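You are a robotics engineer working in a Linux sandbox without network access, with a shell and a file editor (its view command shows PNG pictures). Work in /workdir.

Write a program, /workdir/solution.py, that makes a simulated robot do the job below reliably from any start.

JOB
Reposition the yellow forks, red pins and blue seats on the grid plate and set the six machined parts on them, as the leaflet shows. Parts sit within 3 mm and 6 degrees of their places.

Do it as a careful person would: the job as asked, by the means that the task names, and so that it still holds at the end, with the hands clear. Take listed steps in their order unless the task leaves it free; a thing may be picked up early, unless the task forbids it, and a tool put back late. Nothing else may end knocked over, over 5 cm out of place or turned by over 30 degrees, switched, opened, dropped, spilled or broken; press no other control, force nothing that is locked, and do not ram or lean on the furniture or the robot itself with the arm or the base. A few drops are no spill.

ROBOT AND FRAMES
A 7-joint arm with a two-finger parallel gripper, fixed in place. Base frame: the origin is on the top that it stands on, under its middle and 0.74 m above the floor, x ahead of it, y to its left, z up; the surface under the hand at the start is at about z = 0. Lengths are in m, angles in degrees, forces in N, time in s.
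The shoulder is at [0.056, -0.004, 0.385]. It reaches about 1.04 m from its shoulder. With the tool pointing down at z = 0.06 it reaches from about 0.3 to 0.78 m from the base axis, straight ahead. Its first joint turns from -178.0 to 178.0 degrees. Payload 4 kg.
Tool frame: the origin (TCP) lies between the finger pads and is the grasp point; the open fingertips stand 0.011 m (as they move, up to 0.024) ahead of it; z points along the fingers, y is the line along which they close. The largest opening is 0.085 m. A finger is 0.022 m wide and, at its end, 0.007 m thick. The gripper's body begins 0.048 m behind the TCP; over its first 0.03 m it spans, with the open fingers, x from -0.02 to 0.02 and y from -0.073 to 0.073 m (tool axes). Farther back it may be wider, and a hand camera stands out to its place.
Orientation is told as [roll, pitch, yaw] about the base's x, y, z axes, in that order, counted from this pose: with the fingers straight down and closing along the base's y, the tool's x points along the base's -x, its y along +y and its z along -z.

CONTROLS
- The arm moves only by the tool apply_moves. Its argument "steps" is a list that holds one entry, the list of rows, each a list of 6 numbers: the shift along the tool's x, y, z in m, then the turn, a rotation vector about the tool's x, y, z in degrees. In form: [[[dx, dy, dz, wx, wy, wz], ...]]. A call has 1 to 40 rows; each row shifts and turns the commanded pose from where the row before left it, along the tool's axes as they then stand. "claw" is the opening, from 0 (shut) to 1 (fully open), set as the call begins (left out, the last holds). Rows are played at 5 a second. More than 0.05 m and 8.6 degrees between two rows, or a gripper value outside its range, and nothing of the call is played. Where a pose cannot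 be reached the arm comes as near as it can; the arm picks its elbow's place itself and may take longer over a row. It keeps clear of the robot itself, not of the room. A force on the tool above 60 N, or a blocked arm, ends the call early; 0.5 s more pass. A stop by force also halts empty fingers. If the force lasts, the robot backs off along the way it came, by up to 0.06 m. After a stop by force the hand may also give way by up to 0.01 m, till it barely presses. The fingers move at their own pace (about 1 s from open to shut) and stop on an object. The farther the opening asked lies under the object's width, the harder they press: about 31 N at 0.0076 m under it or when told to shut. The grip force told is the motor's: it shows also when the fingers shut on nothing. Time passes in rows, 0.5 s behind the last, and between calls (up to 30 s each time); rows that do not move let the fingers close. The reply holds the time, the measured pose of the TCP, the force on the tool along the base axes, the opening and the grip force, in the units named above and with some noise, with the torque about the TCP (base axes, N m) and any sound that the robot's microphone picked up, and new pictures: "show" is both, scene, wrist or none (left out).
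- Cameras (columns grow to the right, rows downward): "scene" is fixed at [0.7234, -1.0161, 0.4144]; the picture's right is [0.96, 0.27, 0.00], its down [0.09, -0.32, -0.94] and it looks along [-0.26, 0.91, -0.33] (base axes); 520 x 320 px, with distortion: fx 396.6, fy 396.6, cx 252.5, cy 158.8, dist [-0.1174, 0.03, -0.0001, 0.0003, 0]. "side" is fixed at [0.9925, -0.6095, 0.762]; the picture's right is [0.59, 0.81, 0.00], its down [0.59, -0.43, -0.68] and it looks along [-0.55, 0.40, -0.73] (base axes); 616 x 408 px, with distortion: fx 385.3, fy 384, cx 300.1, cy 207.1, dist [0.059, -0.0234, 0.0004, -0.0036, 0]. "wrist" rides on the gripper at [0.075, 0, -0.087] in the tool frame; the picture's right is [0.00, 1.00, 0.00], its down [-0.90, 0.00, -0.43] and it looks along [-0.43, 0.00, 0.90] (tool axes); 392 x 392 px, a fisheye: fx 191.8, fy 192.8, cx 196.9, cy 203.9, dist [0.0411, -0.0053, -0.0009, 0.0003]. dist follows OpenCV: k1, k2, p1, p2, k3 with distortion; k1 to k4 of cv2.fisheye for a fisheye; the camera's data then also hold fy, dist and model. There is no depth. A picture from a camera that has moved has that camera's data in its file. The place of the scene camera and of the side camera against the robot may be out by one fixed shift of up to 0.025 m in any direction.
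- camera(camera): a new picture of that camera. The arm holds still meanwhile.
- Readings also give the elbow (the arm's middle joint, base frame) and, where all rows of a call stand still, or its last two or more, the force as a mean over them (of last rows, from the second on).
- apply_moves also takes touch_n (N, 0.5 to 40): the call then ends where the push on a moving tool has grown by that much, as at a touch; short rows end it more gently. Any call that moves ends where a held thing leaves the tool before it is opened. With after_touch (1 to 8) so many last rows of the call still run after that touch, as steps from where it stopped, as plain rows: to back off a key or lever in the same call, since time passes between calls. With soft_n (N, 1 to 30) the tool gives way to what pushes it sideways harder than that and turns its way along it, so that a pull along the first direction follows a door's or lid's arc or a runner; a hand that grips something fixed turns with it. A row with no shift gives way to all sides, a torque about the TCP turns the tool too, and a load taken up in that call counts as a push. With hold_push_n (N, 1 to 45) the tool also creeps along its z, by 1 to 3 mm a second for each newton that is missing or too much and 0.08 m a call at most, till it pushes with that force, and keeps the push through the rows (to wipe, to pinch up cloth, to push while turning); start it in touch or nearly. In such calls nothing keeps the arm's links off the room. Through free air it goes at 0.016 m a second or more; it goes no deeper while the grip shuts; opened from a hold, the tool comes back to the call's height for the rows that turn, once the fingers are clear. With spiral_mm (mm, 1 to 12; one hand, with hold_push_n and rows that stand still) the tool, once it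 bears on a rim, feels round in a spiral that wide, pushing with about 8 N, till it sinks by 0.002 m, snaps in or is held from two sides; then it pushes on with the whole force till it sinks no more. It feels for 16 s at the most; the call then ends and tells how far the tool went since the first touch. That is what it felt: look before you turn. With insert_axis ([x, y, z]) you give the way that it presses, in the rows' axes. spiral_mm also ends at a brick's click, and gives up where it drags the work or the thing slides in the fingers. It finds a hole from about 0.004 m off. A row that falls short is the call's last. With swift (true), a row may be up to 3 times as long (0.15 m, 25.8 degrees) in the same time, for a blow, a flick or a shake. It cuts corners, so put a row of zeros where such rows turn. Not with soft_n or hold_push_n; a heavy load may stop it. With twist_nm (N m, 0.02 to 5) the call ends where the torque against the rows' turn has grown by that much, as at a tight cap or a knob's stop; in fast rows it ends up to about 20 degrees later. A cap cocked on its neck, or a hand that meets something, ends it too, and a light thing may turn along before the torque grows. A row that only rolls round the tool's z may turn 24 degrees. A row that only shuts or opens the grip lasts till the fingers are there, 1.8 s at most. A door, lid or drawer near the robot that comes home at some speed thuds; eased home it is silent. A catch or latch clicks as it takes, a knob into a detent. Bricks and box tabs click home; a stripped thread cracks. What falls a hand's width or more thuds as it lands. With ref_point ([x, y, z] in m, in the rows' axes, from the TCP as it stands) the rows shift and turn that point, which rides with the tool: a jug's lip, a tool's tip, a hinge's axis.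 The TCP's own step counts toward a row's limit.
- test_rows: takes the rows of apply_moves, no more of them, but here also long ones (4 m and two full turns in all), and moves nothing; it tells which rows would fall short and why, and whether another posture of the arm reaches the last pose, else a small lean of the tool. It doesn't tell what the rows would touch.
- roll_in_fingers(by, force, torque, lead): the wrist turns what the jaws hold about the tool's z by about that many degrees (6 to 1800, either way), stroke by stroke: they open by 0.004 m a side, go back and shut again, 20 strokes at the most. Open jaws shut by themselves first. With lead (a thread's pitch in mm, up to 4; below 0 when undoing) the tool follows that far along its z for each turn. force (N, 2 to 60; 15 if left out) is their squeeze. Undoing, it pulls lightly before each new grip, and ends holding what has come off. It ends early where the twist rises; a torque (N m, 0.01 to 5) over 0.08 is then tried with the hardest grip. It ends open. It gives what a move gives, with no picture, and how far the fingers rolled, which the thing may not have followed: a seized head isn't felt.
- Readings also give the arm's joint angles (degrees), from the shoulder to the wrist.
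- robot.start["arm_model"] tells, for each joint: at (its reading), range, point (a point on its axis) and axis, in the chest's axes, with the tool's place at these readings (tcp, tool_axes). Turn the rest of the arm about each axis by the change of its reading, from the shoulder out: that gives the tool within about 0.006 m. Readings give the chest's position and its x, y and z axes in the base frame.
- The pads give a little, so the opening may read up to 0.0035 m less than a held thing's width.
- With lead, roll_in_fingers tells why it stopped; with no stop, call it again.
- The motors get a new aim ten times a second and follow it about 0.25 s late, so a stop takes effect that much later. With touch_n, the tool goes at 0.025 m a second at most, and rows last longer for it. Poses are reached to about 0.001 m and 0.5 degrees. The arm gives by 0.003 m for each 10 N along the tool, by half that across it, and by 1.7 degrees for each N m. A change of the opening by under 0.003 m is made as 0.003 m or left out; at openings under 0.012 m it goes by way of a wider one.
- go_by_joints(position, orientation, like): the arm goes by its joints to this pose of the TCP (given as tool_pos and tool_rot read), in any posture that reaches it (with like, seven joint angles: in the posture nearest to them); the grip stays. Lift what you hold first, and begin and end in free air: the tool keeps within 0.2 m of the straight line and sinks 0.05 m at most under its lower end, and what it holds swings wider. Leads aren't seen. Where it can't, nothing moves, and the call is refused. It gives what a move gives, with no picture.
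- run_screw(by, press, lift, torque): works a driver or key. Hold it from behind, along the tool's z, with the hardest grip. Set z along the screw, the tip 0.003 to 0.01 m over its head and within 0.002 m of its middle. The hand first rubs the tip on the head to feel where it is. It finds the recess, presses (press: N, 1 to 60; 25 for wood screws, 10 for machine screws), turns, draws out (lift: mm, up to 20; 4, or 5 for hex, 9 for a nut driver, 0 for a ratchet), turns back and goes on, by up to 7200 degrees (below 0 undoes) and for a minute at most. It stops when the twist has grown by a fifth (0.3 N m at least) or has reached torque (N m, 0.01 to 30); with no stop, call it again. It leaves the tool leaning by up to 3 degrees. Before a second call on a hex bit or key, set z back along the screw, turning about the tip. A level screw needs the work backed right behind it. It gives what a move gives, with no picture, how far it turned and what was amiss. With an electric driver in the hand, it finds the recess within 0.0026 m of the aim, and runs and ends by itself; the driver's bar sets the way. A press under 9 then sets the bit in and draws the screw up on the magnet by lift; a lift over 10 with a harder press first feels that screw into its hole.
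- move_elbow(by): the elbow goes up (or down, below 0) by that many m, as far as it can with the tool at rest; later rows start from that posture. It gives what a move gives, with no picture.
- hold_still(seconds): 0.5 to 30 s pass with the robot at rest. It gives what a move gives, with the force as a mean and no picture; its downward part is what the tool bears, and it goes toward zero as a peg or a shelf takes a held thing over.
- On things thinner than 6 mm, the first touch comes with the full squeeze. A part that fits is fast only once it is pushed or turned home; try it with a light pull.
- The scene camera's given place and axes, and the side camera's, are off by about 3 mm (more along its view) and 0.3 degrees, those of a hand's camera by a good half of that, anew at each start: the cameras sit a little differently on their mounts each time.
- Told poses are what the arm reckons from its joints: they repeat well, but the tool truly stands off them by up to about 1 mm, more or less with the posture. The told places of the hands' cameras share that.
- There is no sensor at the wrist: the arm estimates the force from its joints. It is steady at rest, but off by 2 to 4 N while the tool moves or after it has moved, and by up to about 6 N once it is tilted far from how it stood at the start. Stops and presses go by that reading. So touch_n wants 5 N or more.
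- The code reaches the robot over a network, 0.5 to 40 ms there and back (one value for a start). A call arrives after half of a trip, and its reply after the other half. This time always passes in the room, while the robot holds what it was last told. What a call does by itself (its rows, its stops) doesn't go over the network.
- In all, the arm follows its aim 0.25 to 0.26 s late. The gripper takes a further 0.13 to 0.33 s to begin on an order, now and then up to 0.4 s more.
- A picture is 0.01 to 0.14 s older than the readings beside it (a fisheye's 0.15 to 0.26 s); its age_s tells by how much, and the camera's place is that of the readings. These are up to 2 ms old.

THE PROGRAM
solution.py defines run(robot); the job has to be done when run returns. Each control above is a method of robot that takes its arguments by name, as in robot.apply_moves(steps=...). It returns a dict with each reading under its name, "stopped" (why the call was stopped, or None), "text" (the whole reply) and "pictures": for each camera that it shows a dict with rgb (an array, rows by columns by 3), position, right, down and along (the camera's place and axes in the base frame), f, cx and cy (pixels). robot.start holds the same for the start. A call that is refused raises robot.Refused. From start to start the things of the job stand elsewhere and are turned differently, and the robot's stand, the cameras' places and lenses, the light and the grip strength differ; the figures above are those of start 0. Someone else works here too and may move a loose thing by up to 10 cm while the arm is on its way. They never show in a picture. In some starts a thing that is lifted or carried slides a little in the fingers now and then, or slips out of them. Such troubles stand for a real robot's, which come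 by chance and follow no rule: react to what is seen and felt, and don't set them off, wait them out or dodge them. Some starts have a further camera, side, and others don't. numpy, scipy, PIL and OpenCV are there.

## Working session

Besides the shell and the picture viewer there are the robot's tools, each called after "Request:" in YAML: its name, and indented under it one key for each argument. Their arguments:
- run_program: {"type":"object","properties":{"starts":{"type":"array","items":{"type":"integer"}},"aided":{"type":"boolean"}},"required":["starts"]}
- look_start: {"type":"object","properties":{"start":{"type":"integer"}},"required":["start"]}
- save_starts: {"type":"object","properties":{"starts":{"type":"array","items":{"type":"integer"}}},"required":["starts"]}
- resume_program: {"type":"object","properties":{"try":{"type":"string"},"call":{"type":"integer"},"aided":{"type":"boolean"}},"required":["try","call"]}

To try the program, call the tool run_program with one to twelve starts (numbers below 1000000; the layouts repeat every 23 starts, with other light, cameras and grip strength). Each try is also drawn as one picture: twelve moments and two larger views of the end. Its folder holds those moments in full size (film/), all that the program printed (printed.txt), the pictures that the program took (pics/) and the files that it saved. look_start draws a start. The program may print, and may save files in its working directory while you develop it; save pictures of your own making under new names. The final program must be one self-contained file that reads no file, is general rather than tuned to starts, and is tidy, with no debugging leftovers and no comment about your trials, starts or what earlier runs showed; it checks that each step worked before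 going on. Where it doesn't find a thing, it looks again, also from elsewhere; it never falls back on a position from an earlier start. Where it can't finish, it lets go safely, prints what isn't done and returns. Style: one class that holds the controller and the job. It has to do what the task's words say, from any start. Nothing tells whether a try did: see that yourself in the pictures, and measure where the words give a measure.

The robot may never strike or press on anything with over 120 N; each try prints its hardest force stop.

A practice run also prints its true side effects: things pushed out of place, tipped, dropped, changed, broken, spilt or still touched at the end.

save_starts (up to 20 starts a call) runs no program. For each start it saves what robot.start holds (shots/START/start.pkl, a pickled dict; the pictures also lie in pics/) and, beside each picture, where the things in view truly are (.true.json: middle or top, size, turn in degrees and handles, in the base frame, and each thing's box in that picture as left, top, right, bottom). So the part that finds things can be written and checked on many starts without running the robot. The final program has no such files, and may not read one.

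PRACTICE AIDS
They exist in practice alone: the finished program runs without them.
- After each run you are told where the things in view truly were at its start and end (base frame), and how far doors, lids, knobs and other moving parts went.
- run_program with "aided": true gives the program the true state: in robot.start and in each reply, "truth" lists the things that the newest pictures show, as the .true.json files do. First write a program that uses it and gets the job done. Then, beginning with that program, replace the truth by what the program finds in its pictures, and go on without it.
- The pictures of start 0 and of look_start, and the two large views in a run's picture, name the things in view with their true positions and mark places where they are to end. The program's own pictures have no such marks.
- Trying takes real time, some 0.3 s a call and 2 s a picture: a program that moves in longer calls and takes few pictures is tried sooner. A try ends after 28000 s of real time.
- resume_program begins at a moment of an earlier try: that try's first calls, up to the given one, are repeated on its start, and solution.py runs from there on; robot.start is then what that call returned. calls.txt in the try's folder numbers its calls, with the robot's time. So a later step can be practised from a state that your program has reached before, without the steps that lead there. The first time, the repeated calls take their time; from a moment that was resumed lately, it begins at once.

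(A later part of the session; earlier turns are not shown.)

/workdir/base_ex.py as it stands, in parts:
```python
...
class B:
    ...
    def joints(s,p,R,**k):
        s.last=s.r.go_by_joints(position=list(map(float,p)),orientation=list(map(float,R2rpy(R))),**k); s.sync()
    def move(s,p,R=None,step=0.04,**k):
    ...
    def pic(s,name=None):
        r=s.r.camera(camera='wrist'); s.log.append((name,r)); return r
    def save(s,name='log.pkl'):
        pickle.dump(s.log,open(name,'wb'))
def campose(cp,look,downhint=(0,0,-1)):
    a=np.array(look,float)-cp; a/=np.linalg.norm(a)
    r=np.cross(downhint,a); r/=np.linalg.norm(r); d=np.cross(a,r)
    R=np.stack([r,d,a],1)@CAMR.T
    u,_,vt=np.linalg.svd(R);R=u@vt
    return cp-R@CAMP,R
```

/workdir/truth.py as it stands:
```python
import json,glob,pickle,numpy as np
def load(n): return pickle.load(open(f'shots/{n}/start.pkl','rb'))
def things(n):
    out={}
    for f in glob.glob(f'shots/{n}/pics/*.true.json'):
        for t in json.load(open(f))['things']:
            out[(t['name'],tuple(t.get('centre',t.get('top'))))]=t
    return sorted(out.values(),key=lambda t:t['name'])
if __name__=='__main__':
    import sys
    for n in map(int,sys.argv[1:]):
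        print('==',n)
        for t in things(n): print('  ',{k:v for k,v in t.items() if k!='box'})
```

Request:
run_program:
  starts: [1]
  aided: true

```text
start 1: the program ran to its end; ended at 69 s after 37 calls; force stops 0; side effects: none; picture: runs/004_start1/film.png
truly, at the start (base frame, m): yellow fork middle [0.3, -0.049, 0.045], turned 180.0 degrees; yellow fork middle [0.3, -0.109, 0.045], turned 180.0 degrees; red locating pin middle [0.706, -0.17, 0.024], turned 17.0 degrees; red locating pin middle [0.477, 0.065, 0.024], turned 94.0 degrees; red locating pin middle [0.384, 0.031, 0.024], turned 28.0 degrees; red locating pin middle [0.644, -0.323, 0.012], turned 0.0 degrees; blue seat middle [0.876, -0.087, 0.018], turned -148.0 degrees; blue seat middle [0.77, 0.085, 0.018], turned 151.0 degrees; blue seat middle [0.332, 0.154, 0.018], turned 172.0 degrees; brass shaft middle [0.769, -0.189, 0.012], turned -94.0 degrees; pillow block middle [0.882, -0.211, 0.022], turned 157.0 degrees; black tie bar middle [0.713, -0.077, 0.008], turned 94.0 degrees; brass bush middle [0.396, 0.105, 0.02], turned 91.0 degrees; steel bush middle [0.189, 0.115, 0.02], turned 44.0 degrees; nylon bush middle [0.21, -0.239, 0.02], turned 143.0 degrees; leaflet middle [0.471, -0.452, 0.133], turned -177.0 degrees
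truly, at the end (base frame, m): yellow fork middle [0.3, -0.049, 0.045], turned 180.0 degrees; yellow fork middle [0.3, -0.109, 0.045], turned 180.0 degrees; red locating pin middle [0.706, -0.17, 0.024], turned 17.0 degrees; red locating pin middle [0.477, 0.065, 0.024], turned 94.0 degrees; red locating pin middle [0.384, 0.031, 0.024], turned 28.0 degrees; red locating pin middle [0.644, -0.323, 0.012], turned 0.0 degrees; blue seat middle [0.876, -0.087, 0.018], turned -148.0 degrees; blue seat middle [0.77, 0.085, 0.018], turned 151.0 degrees; blue seat middle [0.332, 0.154, 0.018], turned 172.0 degrees; brass shaft middle [0.769, -0.189, 0.012], turned -94.0 degrees; pillow block middle [0.882, -0.211, 0.022], turned 157.0 degrees; black tie bar middle [0.713, -0.077, 0.008], turned 94.0 degrees; brass bush middle [0.396, 0.105, 0.02], turned 91.0 degrees; steel bush middle [0.189, 0.115, 0.02], turned 44.0 degrees; nylon bush middle [0.21, -0.239, 0.02], turned 143.0 degrees; leaflet middle [0.471, -0.452, 0.133], turned -177.0 degrees
[{'name': 'yellow fork', 'centre': [0.3, -0.049, 0.045], 'size': [0.08, 0.036, 0.075], 'yaw': 180.0, 'tilt': 0, 'foot_top_z': [0.007, 0.082]}, {'name': 'yellow fork', 'centre': [0.3, -0.109, 0.045], 'size': [0.08, 0.036, 0.075], 'yaw': 180.0, 'tilt': 0, 'foot_top_z': [0.007, 0.082]}]
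-0.14 0.23 [ 0.60828655 -0.39655822  0.20178933] [6.36110936e-15 5.97781293e+01 9.30000000e+01]
taken
0 0.23 [ 0.46847841 -0.40388526  0.20178933] [-1.27222187e-14  5.97781293e+01  9.30000000e+01]
taken
0.14 0.23 [ 0.32867028 -0.41121229  0.20178933] [-1.27222187e-14  5.97781293e+01  9.30000000e+01]
taken
-0.14 0.14 [ 0.60616694 -0.35611373  0.12141933] [2.54444375e-14 5.97781293e+01 9.30000000e+01]
taken
0 0.14 [ 0.46635881 -0.36344076  0.12141933] [-6.36110936e-15  5.97781293e+01  9.30000000e+01]
taken
0.14 0.14 [ 0.32655067 -0.3707678   0.12141933] [-6.36110936e-15  5.97781293e+01  9.30000000e+01]
taken
-0.14 0.05 [ 0.60404734 -0.31566923  0.04104933] [-3.18055468e-14  5.97781293e+01  9.30000000e+01]
taken
0 0.05 [ 0.4642392  -0.32299627  0.04104933] [6.36110936e-15 5.97781293e+01 9.30000000e+01]
taken
0.14 0.05 [ 0.32443107 -0.3303233   0.04104933] [6.36110936e-15 5.97781293e+01 9.30000000e+01]
taken
```

```bash
cd /workdir; ls runs/004_start1 runs/004_start1/pics; cat > m2.py <<'E'
import pickle,sys,cv2,numpy as np
L=pickle.load(open(sys.argv[1],'rb'))
def undist(p,f=330,W=600,H=500,cy=300):
    K=np.array([[p['f'],0,p['cx']],[0,p['fy'],p['cy']],[0,0,1]])
    m1,m2=cv2.fisheye.initUndistortRectifyMap(K,np.array(p['dist']),np.eye(3),np.array([[f,0,W/2],[0,f,cy],[0,0,1]]),(W,H),cv2.CV_32FC1)
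    return cv2.remap(p['rgb'][...,::-1],m1,m2,cv2.INTER_CUBIC)
ims=[undist(r['pictures']['wrist'],420,600,480,270) for n,r in L]
cv2.imwrite('v/a.png',np.vstack([np.hstack(ims[i:i+3]) for i in (0,3,6)]))
print(L[0][1].keys())
E
python3 m2.py runs/004_start1/log.pkl
```

```text
runs/004_start1:
calls.txt
film
film.png
log.pkl
pics
printed.txt
solution.py

runs/004_start1/pics:
000_scene.json
000_scene.png
000_side.json
000_side.png
000_wrist.json
000_wrist.png
005_wrist.json
005_wrist.png
010_wrist.json
010_wrist.png
015_wrist.json
015_wrist.png
020_wrist.json
020_wrist.png
025_wrist.json
025_wrist.png
030_wrist.json
030_wrist.png
035_wrist.json
035_wrist.png
040_wrist.json
040_wrist.png
045_wrist.json
045_wrist.png
dict_keys(['stopped', 'text', 'taken', 'truth', 'pictures'])
```

View /workdir/v/a.png

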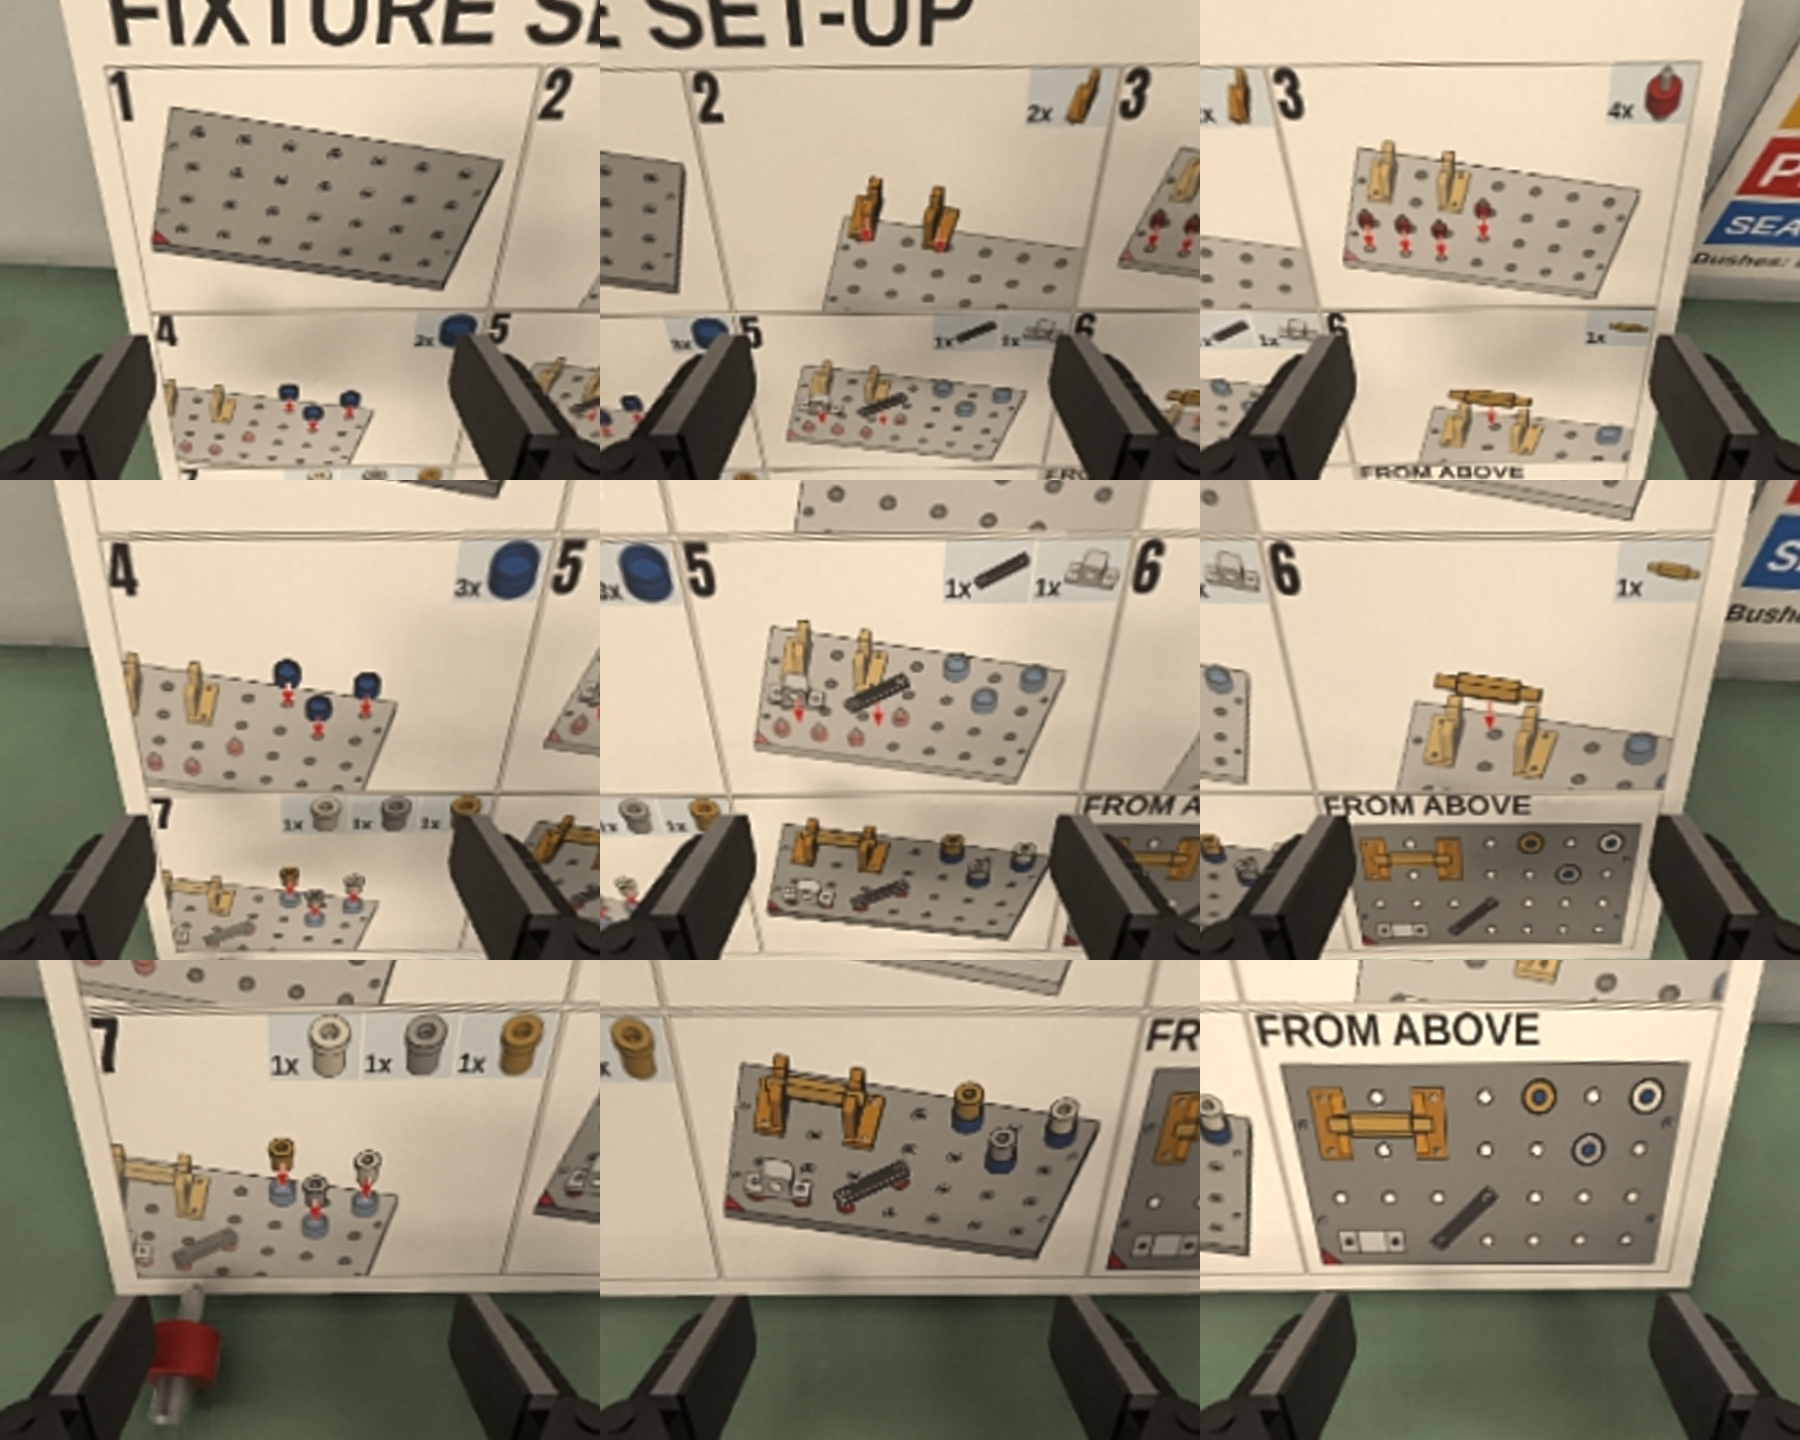

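```bash
cd /workdir
cat > sumup.py <<'E'
from truth import *
for n in range(23):
    T=things(n); s=load(n)
    o=[]
    for t in T:
        nm=t['name']; c=t['centre']; r=np.hypot(c[0],c[1])
        k={'yellow fork':'F','red locating pin':'P','blue seat':'S'}.get(nm)
        if k: o.append(f"{k}{t['tilt']}/{int(c[2]*1000)}/r{r:.2f}")
        elif t['tilt']>0 : o.append(f"{nm}{t['tilt']}")
    rr=[np.hypot(*t['centre'][:2]) for t in T]
    print(n,len([t for t in T if t['name']!='leaflet']),' '.join(o),'r %.2f %.2f'%(min(rr),max(rr)),{t['name'] for t in T}-{t['name'] for t in things(1)})
E
python3 sumup.py
cat base_ex.py > solution.py; cat >> solution.py <<'E'
def run(robot):
    b=B(robot)
    T=robot.start['truth']
    sel=[t for t in T if t['name']!='leaflet']
    for t in sel:
        c=np.array(t['centre']); az0=np.arctan2(c[1],c[0])
        if np.hypot(*c[:2])<0.25: az0+=np.pi
        for el,daz,dist in ((90,0,0.13),(50,-70,0.15),(50,70,0.15)):
            az=az0+np.radians(daz); e=np.radians(el)
            d=np.array([-np.cos(az)*np.cos(e),-np.sin(az)*np.cos(e),np.sin(e)])
            cp=c+d*dist+[0,0,0.02]
            h=np.array([np.cos(az),np.sin(az),0])
            p,R=campose(cp,c+h*0.015,h+[0,0,0.0])
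            if p[2]<0.07: p[2]=0.07
            try:
                b.joints(p+[0,0,0.1],R); r=b.move(p,R,claw=1,step=0.02)
                r=b.pic((t,el,daz)); b.move(p+[0,0,0.1])
            except robot.Refused as e: print('ref',t['name'],el,daz,e)
    b.save()
E
```

```text
0 15 S0/18/r0.41 S0/18/r0.69 S90/19/r0.42 P0/31/r0.70 P90/12/r0.39 P0/24/r0.49 P0/24/r0.84 F90/18/r0.53 F90/18/r0.61 r 0.17 0.92 set()
1 15 S0/18/r0.88 S0/18/r0.77 S0/18/r0.37 P0/24/r0.73 P0/24/r0.48 P0/24/r0.39 P90/12/r0.72 F0/45/r0.30 F0/45/r0.32 r 0.22 0.91 set()
2 15 S90/19/r0.56 S90/19/r0.69 S0/18/r0.48 P0/24/r0.45 P0/24/r0.73 P0/24/r0.57 P0/24/r0.67 F90/18/r0.42 F0/45/r0.36 r 0.22 0.85 set()
3 15 S0/18/r0.76 S90/19/r0.53 S0/18/r0.35 P0/24/r0.29 P0/24/r0.51 P0/24/r0.65 P90/12/r0.41 F90/18/r0.52 F0/45/r0.35 r 0.29 0.86 set()
4 15 S90/19/r0.65 S0/18/r0.84 S0/18/r0.66 P0/24/r0.34 P90/12/r0.24 P0/24/r0.73 P0/24/r0.53 F0/45/r0.42 F113/11/r0.42 r 0.24 0.89 set()
5 15 S0/18/r0.74 S0/18/r0.37 S90/19/r0.64 P0/24/r0.58 P90/12/r0.28 P90/12/r0.39 P0/24/r0.35 F90/18/r0.85 F59/28/r0.73 r 0.26 0.89 set()
6 15 S90/19/r0.38 S0/18/r0.50 S90/19/r0.68 P90/12/r0.49 P90/12/r0.75 P90/12/r0.62 P0/24/r0.87 F90/18/r0.68 F0/45/r0.77 r 0.27 0.94 set()
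7 15 S90/19/r0.85 S0/18/r0.67 S0/18/r0.31 P0/24/r0.66 P0/24/r0.77 P0/24/r0.55 P90/12/r0.38 F90/18/r0.42 F0/45/r0.44 r 0.23 0.92 set()
8 15 S90/19/r0.33 S88/19/r0.67 S0/25/r0.62 P0/24/r0.53 P0/24/r0.50 P0/24/r0.75 P0/24/r0.60 F0/45/r0.74 F90/18/r0.67 r 0.21 0.94 set()
9 15 S0/18/r0.72 S0/18/r0.44 S88/19/r0.86 P0/24/r0.39 P0/24/r0.35 P90/12/r0.54 P0/24/r0.65 F0/45/r0.78 F90/18/r0.99 r 0.34 0.99 set()
10 15 S90/19/r0.50 S0/18/r0.50 S0/18/r0.41 P0/24/r0.67 P0/24/r0.61 P0/24/r0.76 P0/24/r0.67 F0/45/r0.40 F6/41/r0.44 r 0.24 0.89 set()
11 15 S90/19/r0.45 S0/18/r0.74 S0/18/r0.44 P90/12/r0.51 P0/24/r0.66 P90/12/r0.64 P0/24/r0.27 F0/45/r0.43 F0/45/r0.40 r 0.27 0.88 set()
12 15 S0/18/r0.53 S0/18/r0.87 S90/19/r0.27 P0/24/r0.34 P90/12/r0.45 P90/12/r0.62 P0/24/r0.36 F90/18/r0.44 F0/45/r0.35 r 0.27 0.87 set()
13 15 S0/18/r0.71 S0/25/r0.60 S90/19/r0.28 P0/24/r0.73 P0/24/r0.65 P0/24/r0.43 P0/24/r0.74 F7/41/r0.56 F9/41/r0.45 r 0.28 0.81 set()
14 15 S90/19/r0.69 S0/18/r0.74 S0/18/r0.57 P0/24/r0.65 P0/31/r0.49 P0/24/r0.61 P0/24/r0.36 F0/45/r0.42 F0/45/r0.38 r 0.25 0.96 set()
15 15 S0/18/r0.66 S90/19/r0.42 S0/18/r0.49 P0/24/r0.36 P0/24/r0.65 P0/31/r0.27 P0/24/r0.54 F0/45/r0.32 F90/18/r0.50 r 0.27 0.78 set()
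16 15 S0/18/r0.74 S90/19/r0.65 S0/18/r0.58 P0/24/r0.36 P0/31/r0.51 P0/24/r0.43 P90/12/r0.31 F0/45/r0.40 F0/45/r0.38 r 0.30 0.82 set()
17 15 S90/19/r0.56 S0/18/r0.52 S0/18/r0.80 P90/12/r0.71 P0/24/r0.45 P0/24/r0.45 P90/12/r0.38 F53/29/r0.68 F90/18/r0.59 r 0.29 0.89 set()
18 15 S0/18/r0.35 S90/19/r0.50 S0/18/r0.30 P0/24/r0.38 P90/12/r0.69 P0/24/r0.57 P0/24/r0.57 F90/18/r0.72 F65/27/r0.41 r 0.20 0.91 set()
19 15 S0/18/r0.43 S90/19/r0.55 S88/19/r0.39 P0/24/r0.30 P0/24/r0.34 P90/12/r0.63 P0/24/r0.91 F90/18/r0.61 F0/45/r0.73 r 0.30 0.91 set()
20 15 S0/18/r0.79 S0/18/r0.46 S90/19/r0.72 P0/24/r0.60 P0/24/r0.73 P90/12/r0.53 P0/24/r0.43 F90/18/r0.66 F90/18/r0.37 r 0.19 0.87 set()
21 15 S88/19/r0.78 S0/18/r0.99 S90/19/r0.64 P0/24/r0.74 P0/24/r0.36 P0/24/r0.72 P90/12/r0.70 F113/11/r0.54 F0/45/r0.40 r 0.29 0.99 set()
22 15 S90/19/r0.37 S90/19/r0.52 S0/18/r0.63 P0/24/r0.50 P0/24/r0.62 P0/24/r0.53 P90/12/r0.51 F0/45/r0.39 F90/18/r0.62 r 0.24 0.82 set()
```

Request:
run_program:
  starts: [0]
  aided: true

```text
start 0: the program ran to its end; ended at 310 s after 135 calls; force stops 0; side effects: none; picture: runs/005_start0/film.png
truly, at the start (base frame, m): yellow fork middle [0.406, -0.347, 0.018], turned 158.0 degrees; yellow fork middle [0.494, -0.363, 0.018], turned 58.0 degrees; red locating pin middle [0.661, -0.216, 0.031], turned -60.0 degrees; red locating pin middle [0.381, 0.068, 0.012], turned 53.0 degrees; red locating pin middle [0.424, -0.255, 0.024], turned 0.0 degrees; red locating pin middle [0.815, -0.209, 0.024], turned 173.0 degrees; blue seat middle [0.386, 0.125, 0.018], turned 133.0 degrees; blue seat middle [0.687, -0.073, 0.018], turned 69.0 degrees; blue seat middle [0.373, -0.198, 0.019], turned 137.0 degrees; brass shaft middle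 [0.292, 0.181, 0.012], turned -55.0 degrees; pillow block middle [0.324, 0.038, 0.022], turned 30.0 degrees; black tie bar middle [0.173, -0.025, 0.008], turned -50.0 degrees; brass bush middle [0.755, -0.405, 0.02], turned -8.0 degrees; steel bush middle [0.701, -0.358, 0.02], turned 176.0 degrees; nylon bush middle [0.861, -0.316, 0.02], turned -75.0 degrees
truly, at the end (base frame, m): yellow fork middle [0.406, -0.347, 0.018], turned 158.0 degrees; yellow fork middle [0.494, -0.363, 0.018], turned 58.0 degrees; red locating pin middle [0.661, -0.216, 0.031], turned -60.0 degrees; red locating pin middle [0.381, 0.068, 0.012], turned 53.0 degrees; red locating pin middle [0.424, -0.255, 0.024], turned 0.0 degrees; red locating pin middle [0.815, -0.209, 0.024], turned 173.0 degrees; blue seat middle [0.386, 0.125, 0.018], turned 133.0 degrees; blue seat middle [0.687, -0.073, 0.018], turned 69.0 degrees; blue seat middle [0.373, -0.198, 0.019], turned 137.0 degrees; brass shaft middle [0.292, 0.181, 0.012], turned -55.0 degrees; pillow block middle [0.324, 0.038, 0.022], turned 30.0 degrees; black tie bar middle [0.173, -0.025, 0.008], turned -50.0 degrees; brass bush middle [0.755, -0.405, 0.02], turned -8.0 degrees; steel bush middle [0.701, -0.358, 0.02], turned 176.0 degrees; nylon bush middle [0.861, -0.316, 0.02], turned -75.0 degrees; leaflet middle [0.785, 0.049, 0.133], turned -49.0 degrees
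ref red locating pin 90 0 it found no way there; nothing moved
ref red locating pin 90 0 it found no way there; nothing moved
ref red locating pin 50 -70 it found no way there; nothing moved
ref red locating pin 50 70 it found no way there; nothing moved
ref blue seat 90 0 it found no way there; nothing moved
ref black tie bar 90 0 it found no way there; nothing moved
ref black tie bar 50 -70 it found no way there; nothing moved
ref black tie bar 50 70 it found no way there; nothing moved
ref brass bush 90 0 it found no way there; nothing moved
ref brass bush 50 -70 it found no way there; nothing moved
ref brass bush 50 70 it found no way there; nothing moved
ref steel bush 90 0 it found no way there; nothing moved
ref nylon bush 90 0 it found no way there; nothing moved
ref nylon bush 50 -70 it found no way there; nothing moved
ref nylon bush 50 70 it found no way there; nothing moved
```

```bash
cd /workdir; cat > m3.py <<'E'
import pickle,sys,cv2,numpy as np
L=pickle.load(open(sys.argv[1],'rb'))
def view(p,c,half=0.055,N=300):
    pos=p['position']; Rc=np.stack([p['right'],p['down'],p['along']],1)
    a=np.array(c)-pos; d=np.linalg.norm(a); a/=d
    r=np.cross(p['down'],a); r/=np.linalg.norm(r); dn=np.cross(a,r)
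    Rv=np.stack([r,dn,a],1); f=N/2*d/half
    K=np.array([[p['f'],0,p['cx']],[0,p['fy'],p['cy']],[0,0,1]])
    m1,m2=cv2.fisheye.initUndistortRectifyMap(K,np.array(p['dist']),Rv.T@Rc,np.array([[f,0,N/2],[0,f,N/2],[0,0,1]]),(N,N),cv2.CV_32FC1)
    return cv2.remap(p['rgb'][...,::-1],m1,m2,cv2.INTER_CUBIC)
if __name__=='__main__':
    ims=[view(r['pictures']['wrist'],n[0]['centre'],max(n[0]['size'])*0.7) for n,r in L]
    while len(ims)%6: ims.append(ims[0]*0)
    cv2.imwrite('v/a.png',np.vstack([np.hstack(ims[i:i+6]) for i in range(0,len(ims),6)]))
E
python3 m3.py runs/005_start0/log.pkl
```

```text
(no output)
```

View /workdir/v/a.png

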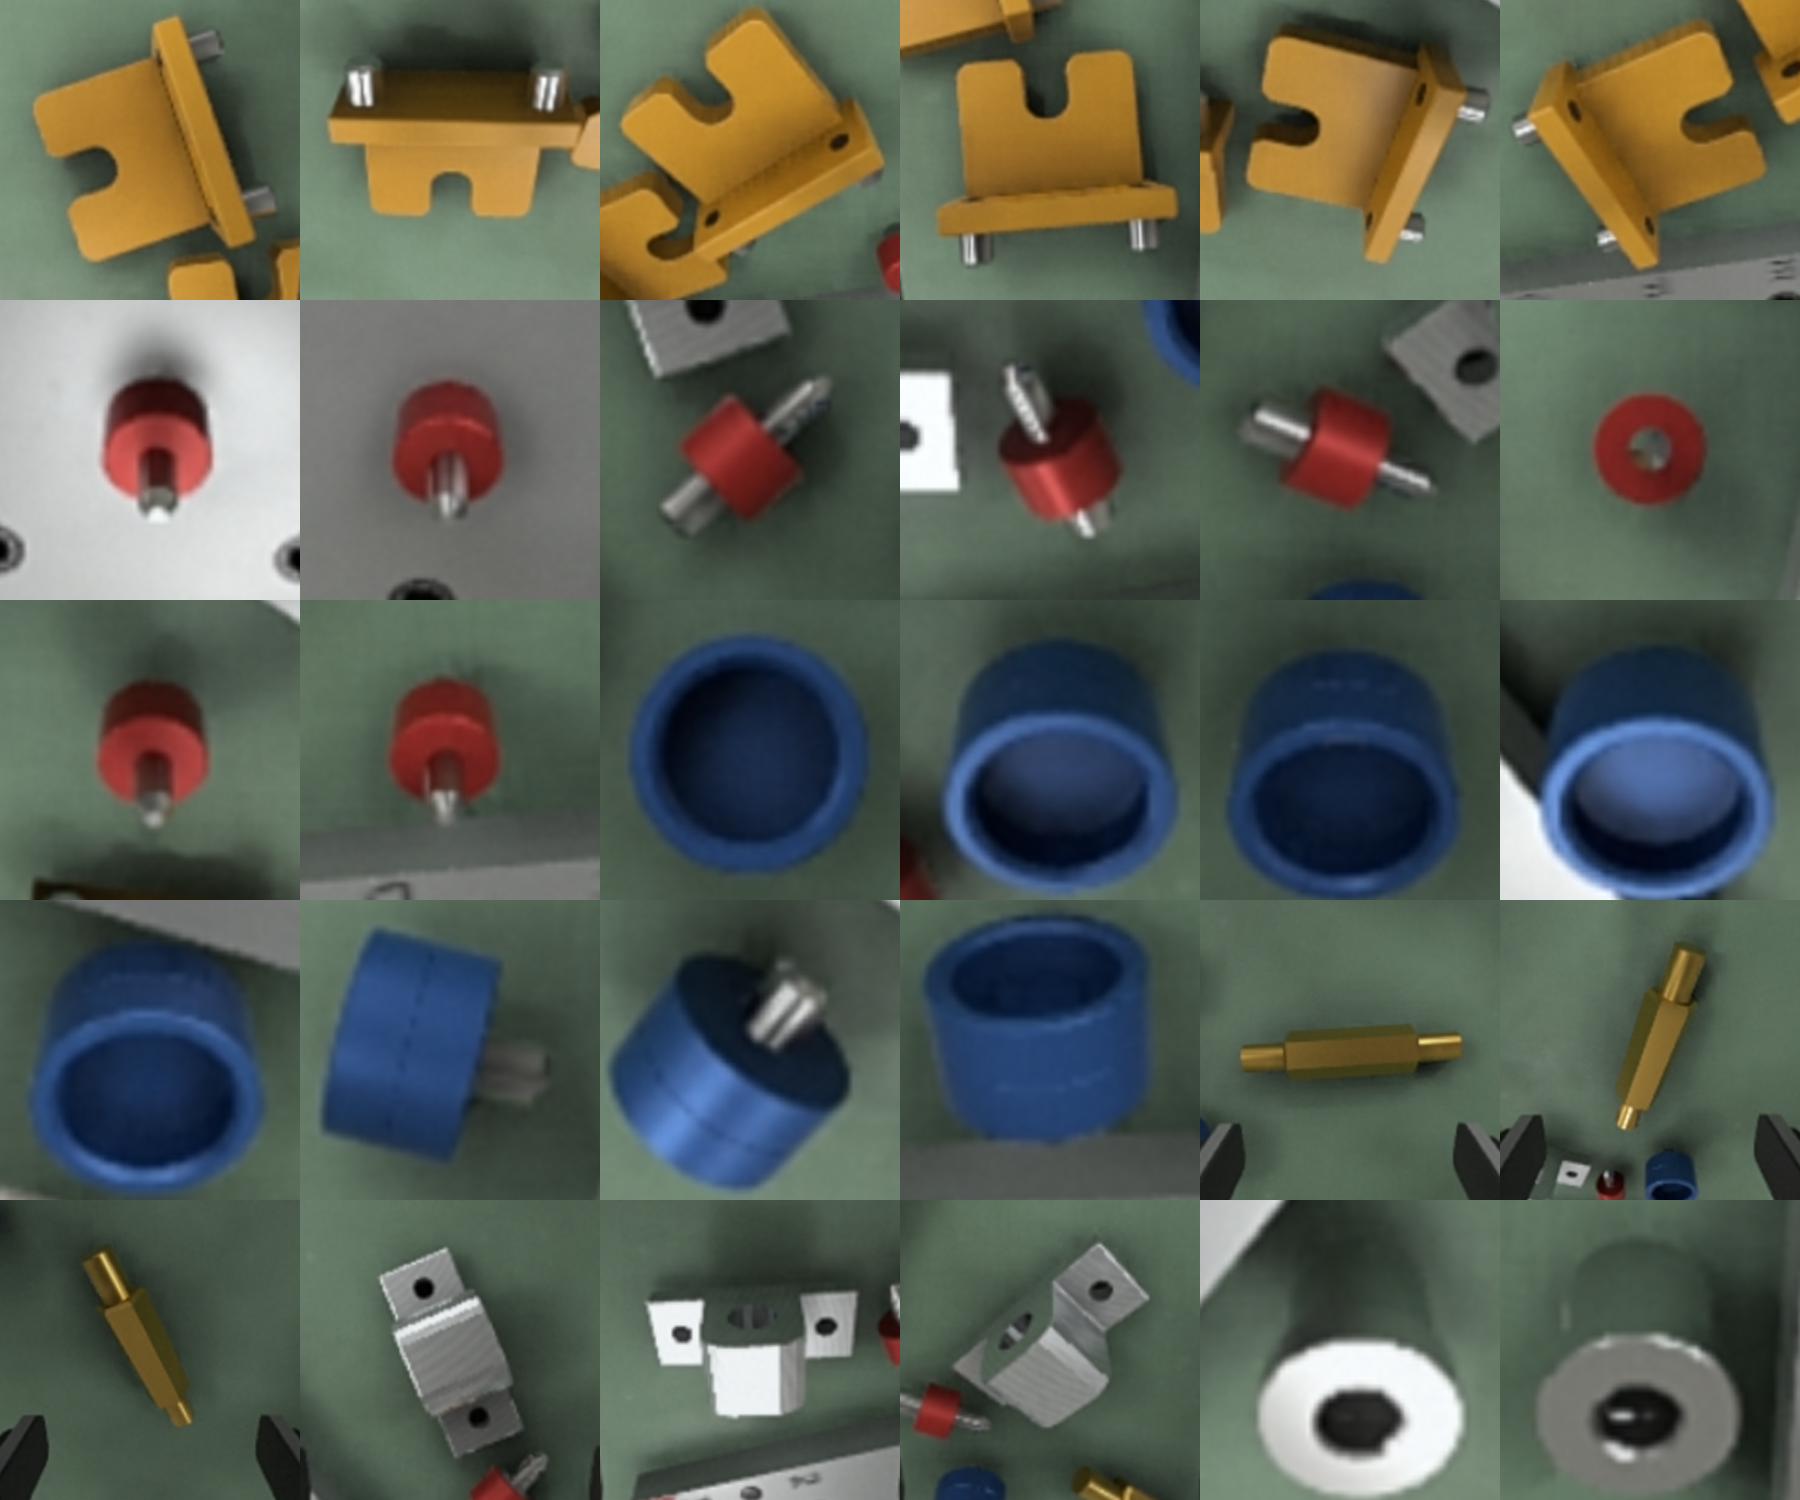

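```bash
cd /workdir; cat > kin0.py <<'E'
from truth import *
from scipy.spatial.transform import Rotation as Rot
np.set_printoptions(precision=4,suppress=True)
for n in (0,5,9):
    s=load(n); m=s['arm_model']
    P=np.array(m['point']);A=np.array(m['axis']);tcp=np.array(m['tcp']);T=np.array(m['tool_axes'])
    for i in range(7):
        R=Rot.from_rotvec(A[i]/np.linalg.norm(A[i])*np.radians(-m['at'][i])).as_matrix()
        P[i+1:]=(P[i+1:]-P[i])@R.T+P[i]; A[i+1:]=A[i+1:]@R.T; tcp=R@(tcp-P[i])+P[i]; T=T@R.T
    print(np.hstack([P,A]),tcp,T,s['chest position'],s['chest axes'],m['range'])
E
python3 kin0.py; cat runs/005_start0/calls.txt | head -20
python3 - <<'E'
import cv2,numpy as np
from truth import *
ims=[]
for n,tl in ((5,59),(17,53),(18,65),(10,6),(13,7),(13,9),(4,113),(21,113)):
    s=load(n)
    for cam in ('scene','side','wrist'):
        T=json.load(open(f'shots/{n}/pics/000_{cam}.true.json'))['things']
        t=[t for t in T if t['name']=='yellow fork' and t['tilt']==tl]
        im=np.zeros((220,220,3),np.uint8)
        if t:
            b=t[0]['box']; cx,cy=(b[0]+b[2])/2,(b[1]+b[3])/2; h=max(b[2]-b[0],b[3]-b[1])*0.8; k=110/h
            im=cv2.warpAffine(s['pictures'][cam]['rgb'][...,::-1].copy(),np.array([[k,0,110-k*cx],[0,k,110-k*cy]]),(220,220),flags=cv2.INTER_CUBIC)
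        cv2.putText(im,f'{n}:{tl}',(3,15),0,0.5,(0,0,255),1)
        ims.append(im)
cv2.imwrite('v/a.png',np.vstack([np.hstack(ims[i:i+6]) for i in range(0,24,6)]))
E
```

```text
[[ 0.06    0.     -0.1283  0.      0.      1.    ]
 [ 0.0599 -0.0054  0.      0.0001  1.      0.    ]
 [ 0.0599 -0.0118  0.2104 -0.     -0.0001 -1.    ]
 [ 0.06   -0.0054  0.4208  0.0001  1.     -0.    ]
 [ 0.0599  0.001   0.6292  0.0001 -0.0001 -1.    ]
 [ 0.06    0.0012  0.7352  0.0002  1.     -0.    ]
 [ 0.06    0.0014  0.9026  0.0001 -0.0001 -1.    ]] [0.0599 0.0015 1.0447] [[-1.      0.0003 -0.0001]
 [-0.0003 -1.      0.0001]
 [-0.0001  0.0001  1.    ]] [-0.0, 0.0, 0.3848] [[1.0, -0.0002, 0.0], [0.0002, 1.0, 0.0], [0.0, 0.0, 1.0]] [[-175.0, 175.0], [-126.0, 126.0], [-175.0, 175.0], [2.0, 145.0], [-175.0, 175.0], [-117.0, 117.0], [-175.0, 175.0]]
[[ 0.06    0.     -0.1283  0.      0.      1.    ]
 [ 0.06   -0.0054  0.     -0.      1.      0.    ]
 [ 0.06   -0.0118  0.2104 -0.     -0.     -1.    ]
 [ 0.06   -0.0054  0.4208 -0.0001  1.     -0.    ]
 [ 0.06    0.001   0.6292 -0.0001 -0.     -1.    ]
 [ 0.06    0.0011  0.7351 -0.      1.0001  0.    ]
 [ 0.06    0.0013  0.9026  0.     -0.0001 -1.    ]] [0.06   0.0013 1.0446] [[-1.      0.0001 -0.    ]
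 [-0.0001 -1.      0.0001]
 [-0.      0.0001  1.    ]] [0.0, -0.0, 0.3848] [[1.0, 0.0004, 0.0], [-0.0004, 1.0, 0.0], [0.0, 0.0, 1.0]] [[-175.0, 175.0], [-126.0, 126.0], [-175.0, 175.0], [2.0, 145.0], [-175.0, 175.0], [-117.0, 117.0], [-175.0, 175.0]]
[[ 0.06    0.     -0.1283  0.      0.      1.    ]
 [ 0.06   -0.0054  0.     -0.0001  1.      0.    ]
 [ 0.0599 -0.0118  0.2104  0.      0.0001 -1.    ]
 [ 0.06   -0.0054  0.4208 -0.0002  1.      0.    ]
 [ 0.06    0.001   0.6291  0.      0.0001 -0.9999]
 [ 0.06    0.0012  0.7351 -0.0002  1.      0.    ]
 [ 0.06    0.0013  0.9025 -0.0001  0.     -1.    ]] [0.06   0.0014 1.0446] [[-1.     -0.0003  0.0001]
 [ 0.0003 -1.     -0.    ]
 [ 0.0001 -0.      1.    ]] [-0.0, -0.0001, 0.3849] [[1.0, 0.0004, 0.0], [-0.0004, 1.0, 0.0], [0.0, 0.0, 1.0]] [[-175.0, 175.0], [-126.0, 126.0], [-175.0, 175.0], [2.0, 145.0], [-175.0, 175.0], [-117.0, 117.0], [-175.0, 175.0]]
1 3.0 s go_by_joints
2 4.5 s apply_moves
3 4.5 s camera
4 5.7 s apply_moves
5 17.3 s go_by_joints
6 19.0 s apply_moves
7 19.1 s camera
8 20.2 s apply_moves
9 27.2 s go_by_joints
10 28.9 s apply_moves
11 28.9 s camera
12 30.1 s apply_moves
13 36.1 s go_by_joints
14 37.7 s apply_moves
15 37.7 s camera
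16 38.8 s apply_moves
17 51.6 s go_by_joints
18 53.1 s apply_moves
19 53.2 s camera
20 54.5 s apply_movesTraceback (most recent call last):
  File "<stdin>", line 11, in <module>
KeyError: 'box'
```

View /workdir/v/a.png

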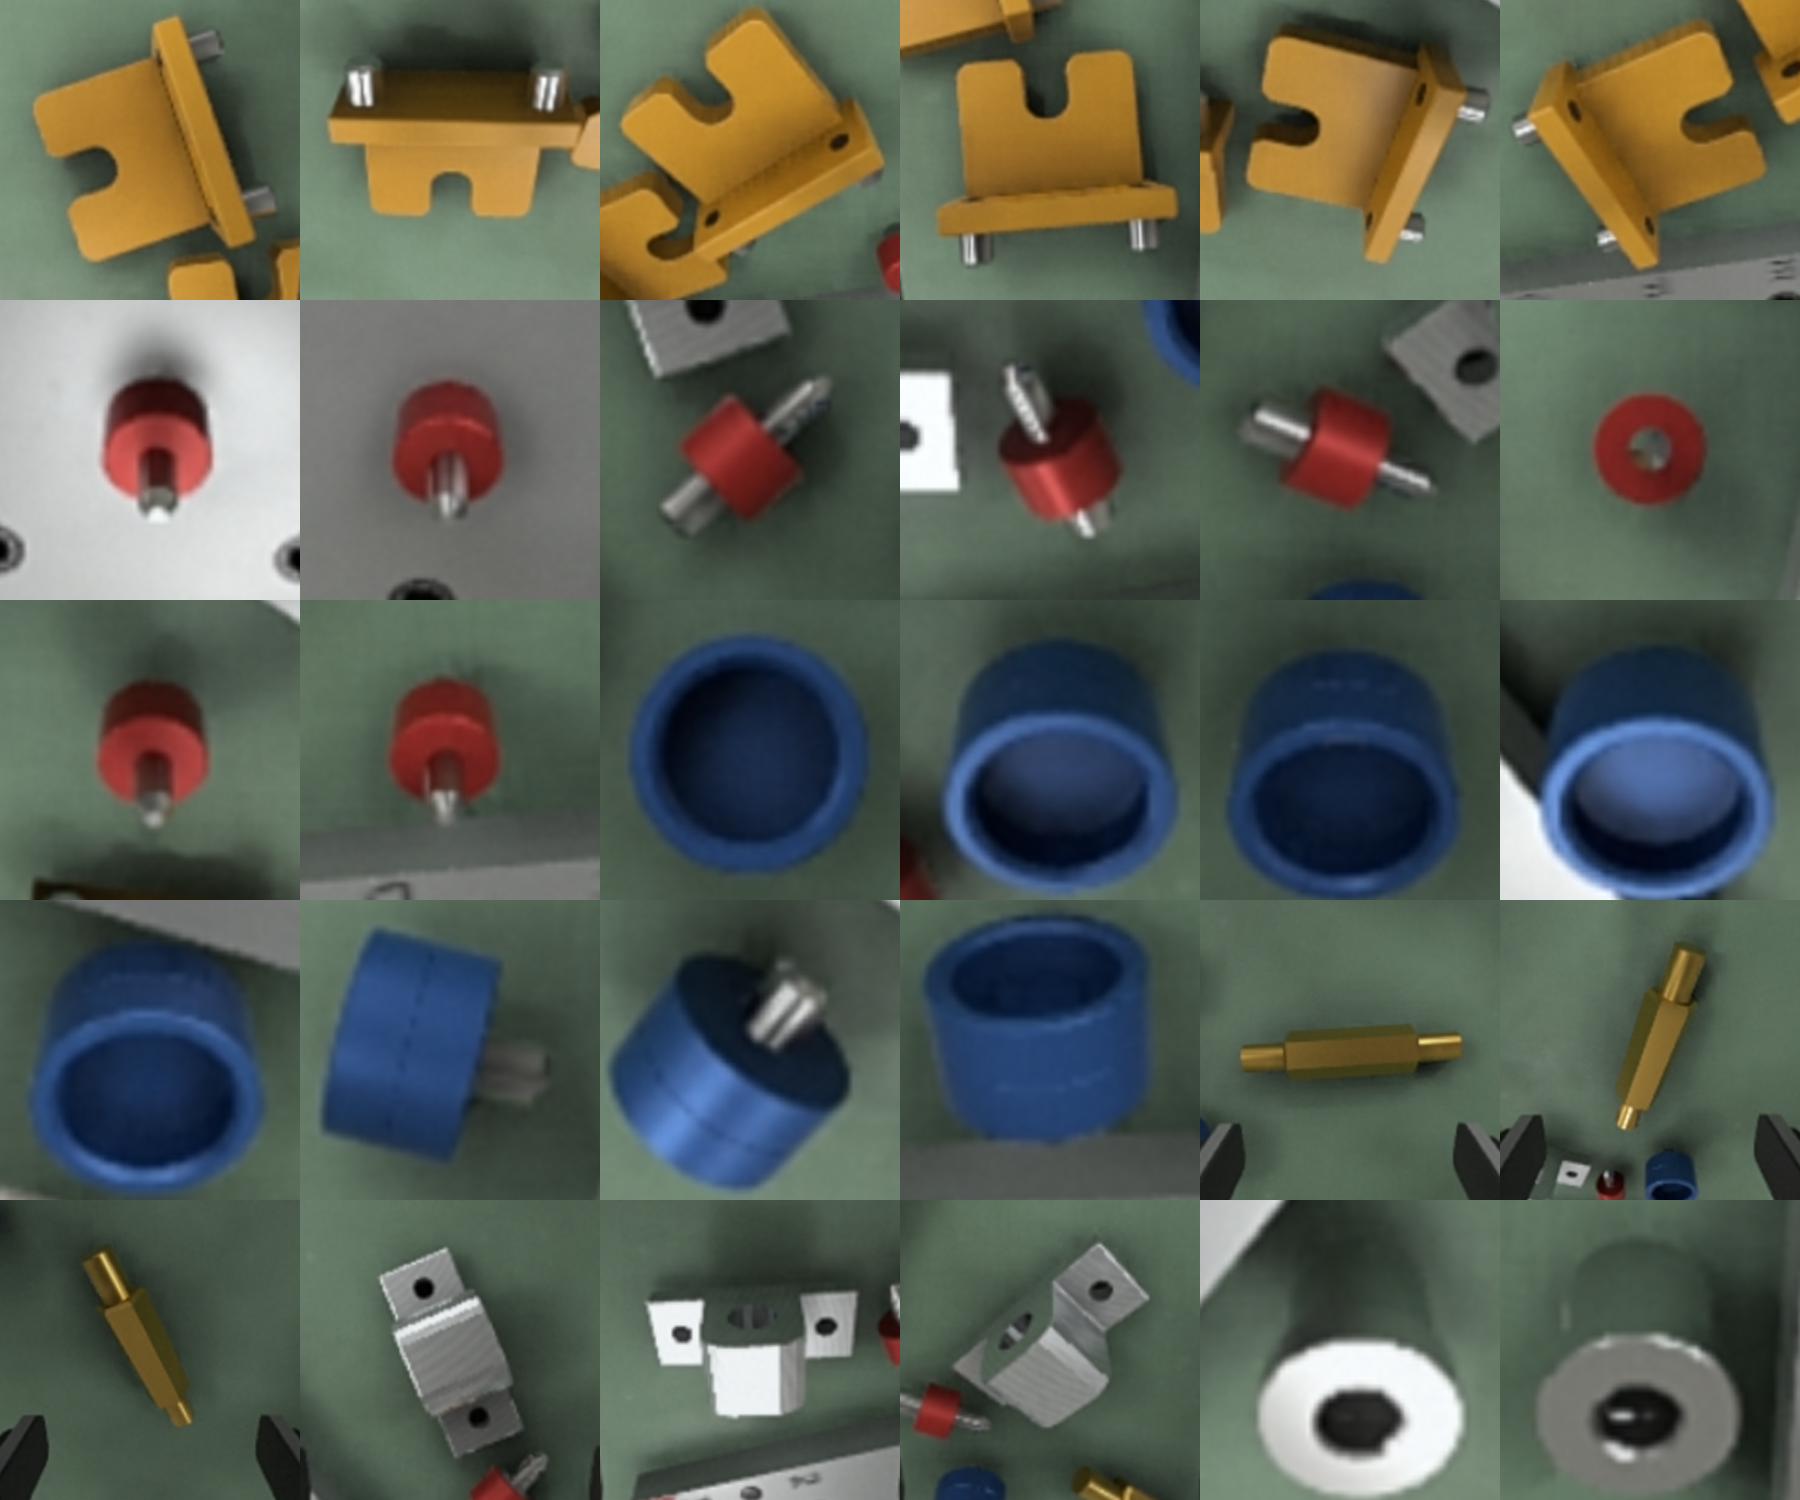

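```bash
cd /workdir; rm v/a.png; python3 - <<'E'
import cv2,numpy as np
from truth import *
ims=[]
for n,tl in ((5,59),(17,53),(18,65),(10,6),(13,7),(13,9),(4,113),(21,113)):
    s=load(n)
    for cam in ('scene','side'):
        T=json.load(open(f'shots/{n}/pics/000_{cam}.true.json'))['things']
        t=[t for t in T if t['name']=='yellow fork' and t['tilt']==tl and 'box' in t]
        im=np.zeros((200,200,3),np.uint8)
        if t:
            b=t[0]['box']; cx,cy=(b[0]+b[2])/2,(b[1]+b[3])/2; h=max(b[2]-b[0],b[3]-b[1])*0.8; k=100/h
            im=cv2.warpAffine(s['pictures'][cam]['rgb'][...,::-1].copy(),np.array([[k,0,100-k*cx],[0,k,100-k*cy]]),(200,200),flags=cv2.INTER_CUBIC)
        cv2.putText(im,f'{n}:{tl}',(3,15),0,0.5,(0,0,255),1)
        ims.append(im)
cv2.imwrite('v/a.png',np.vstack([np.hstack(ims[i:i+8]) for i in range(0,16,8)]))
E
```

```text
(no output)
```

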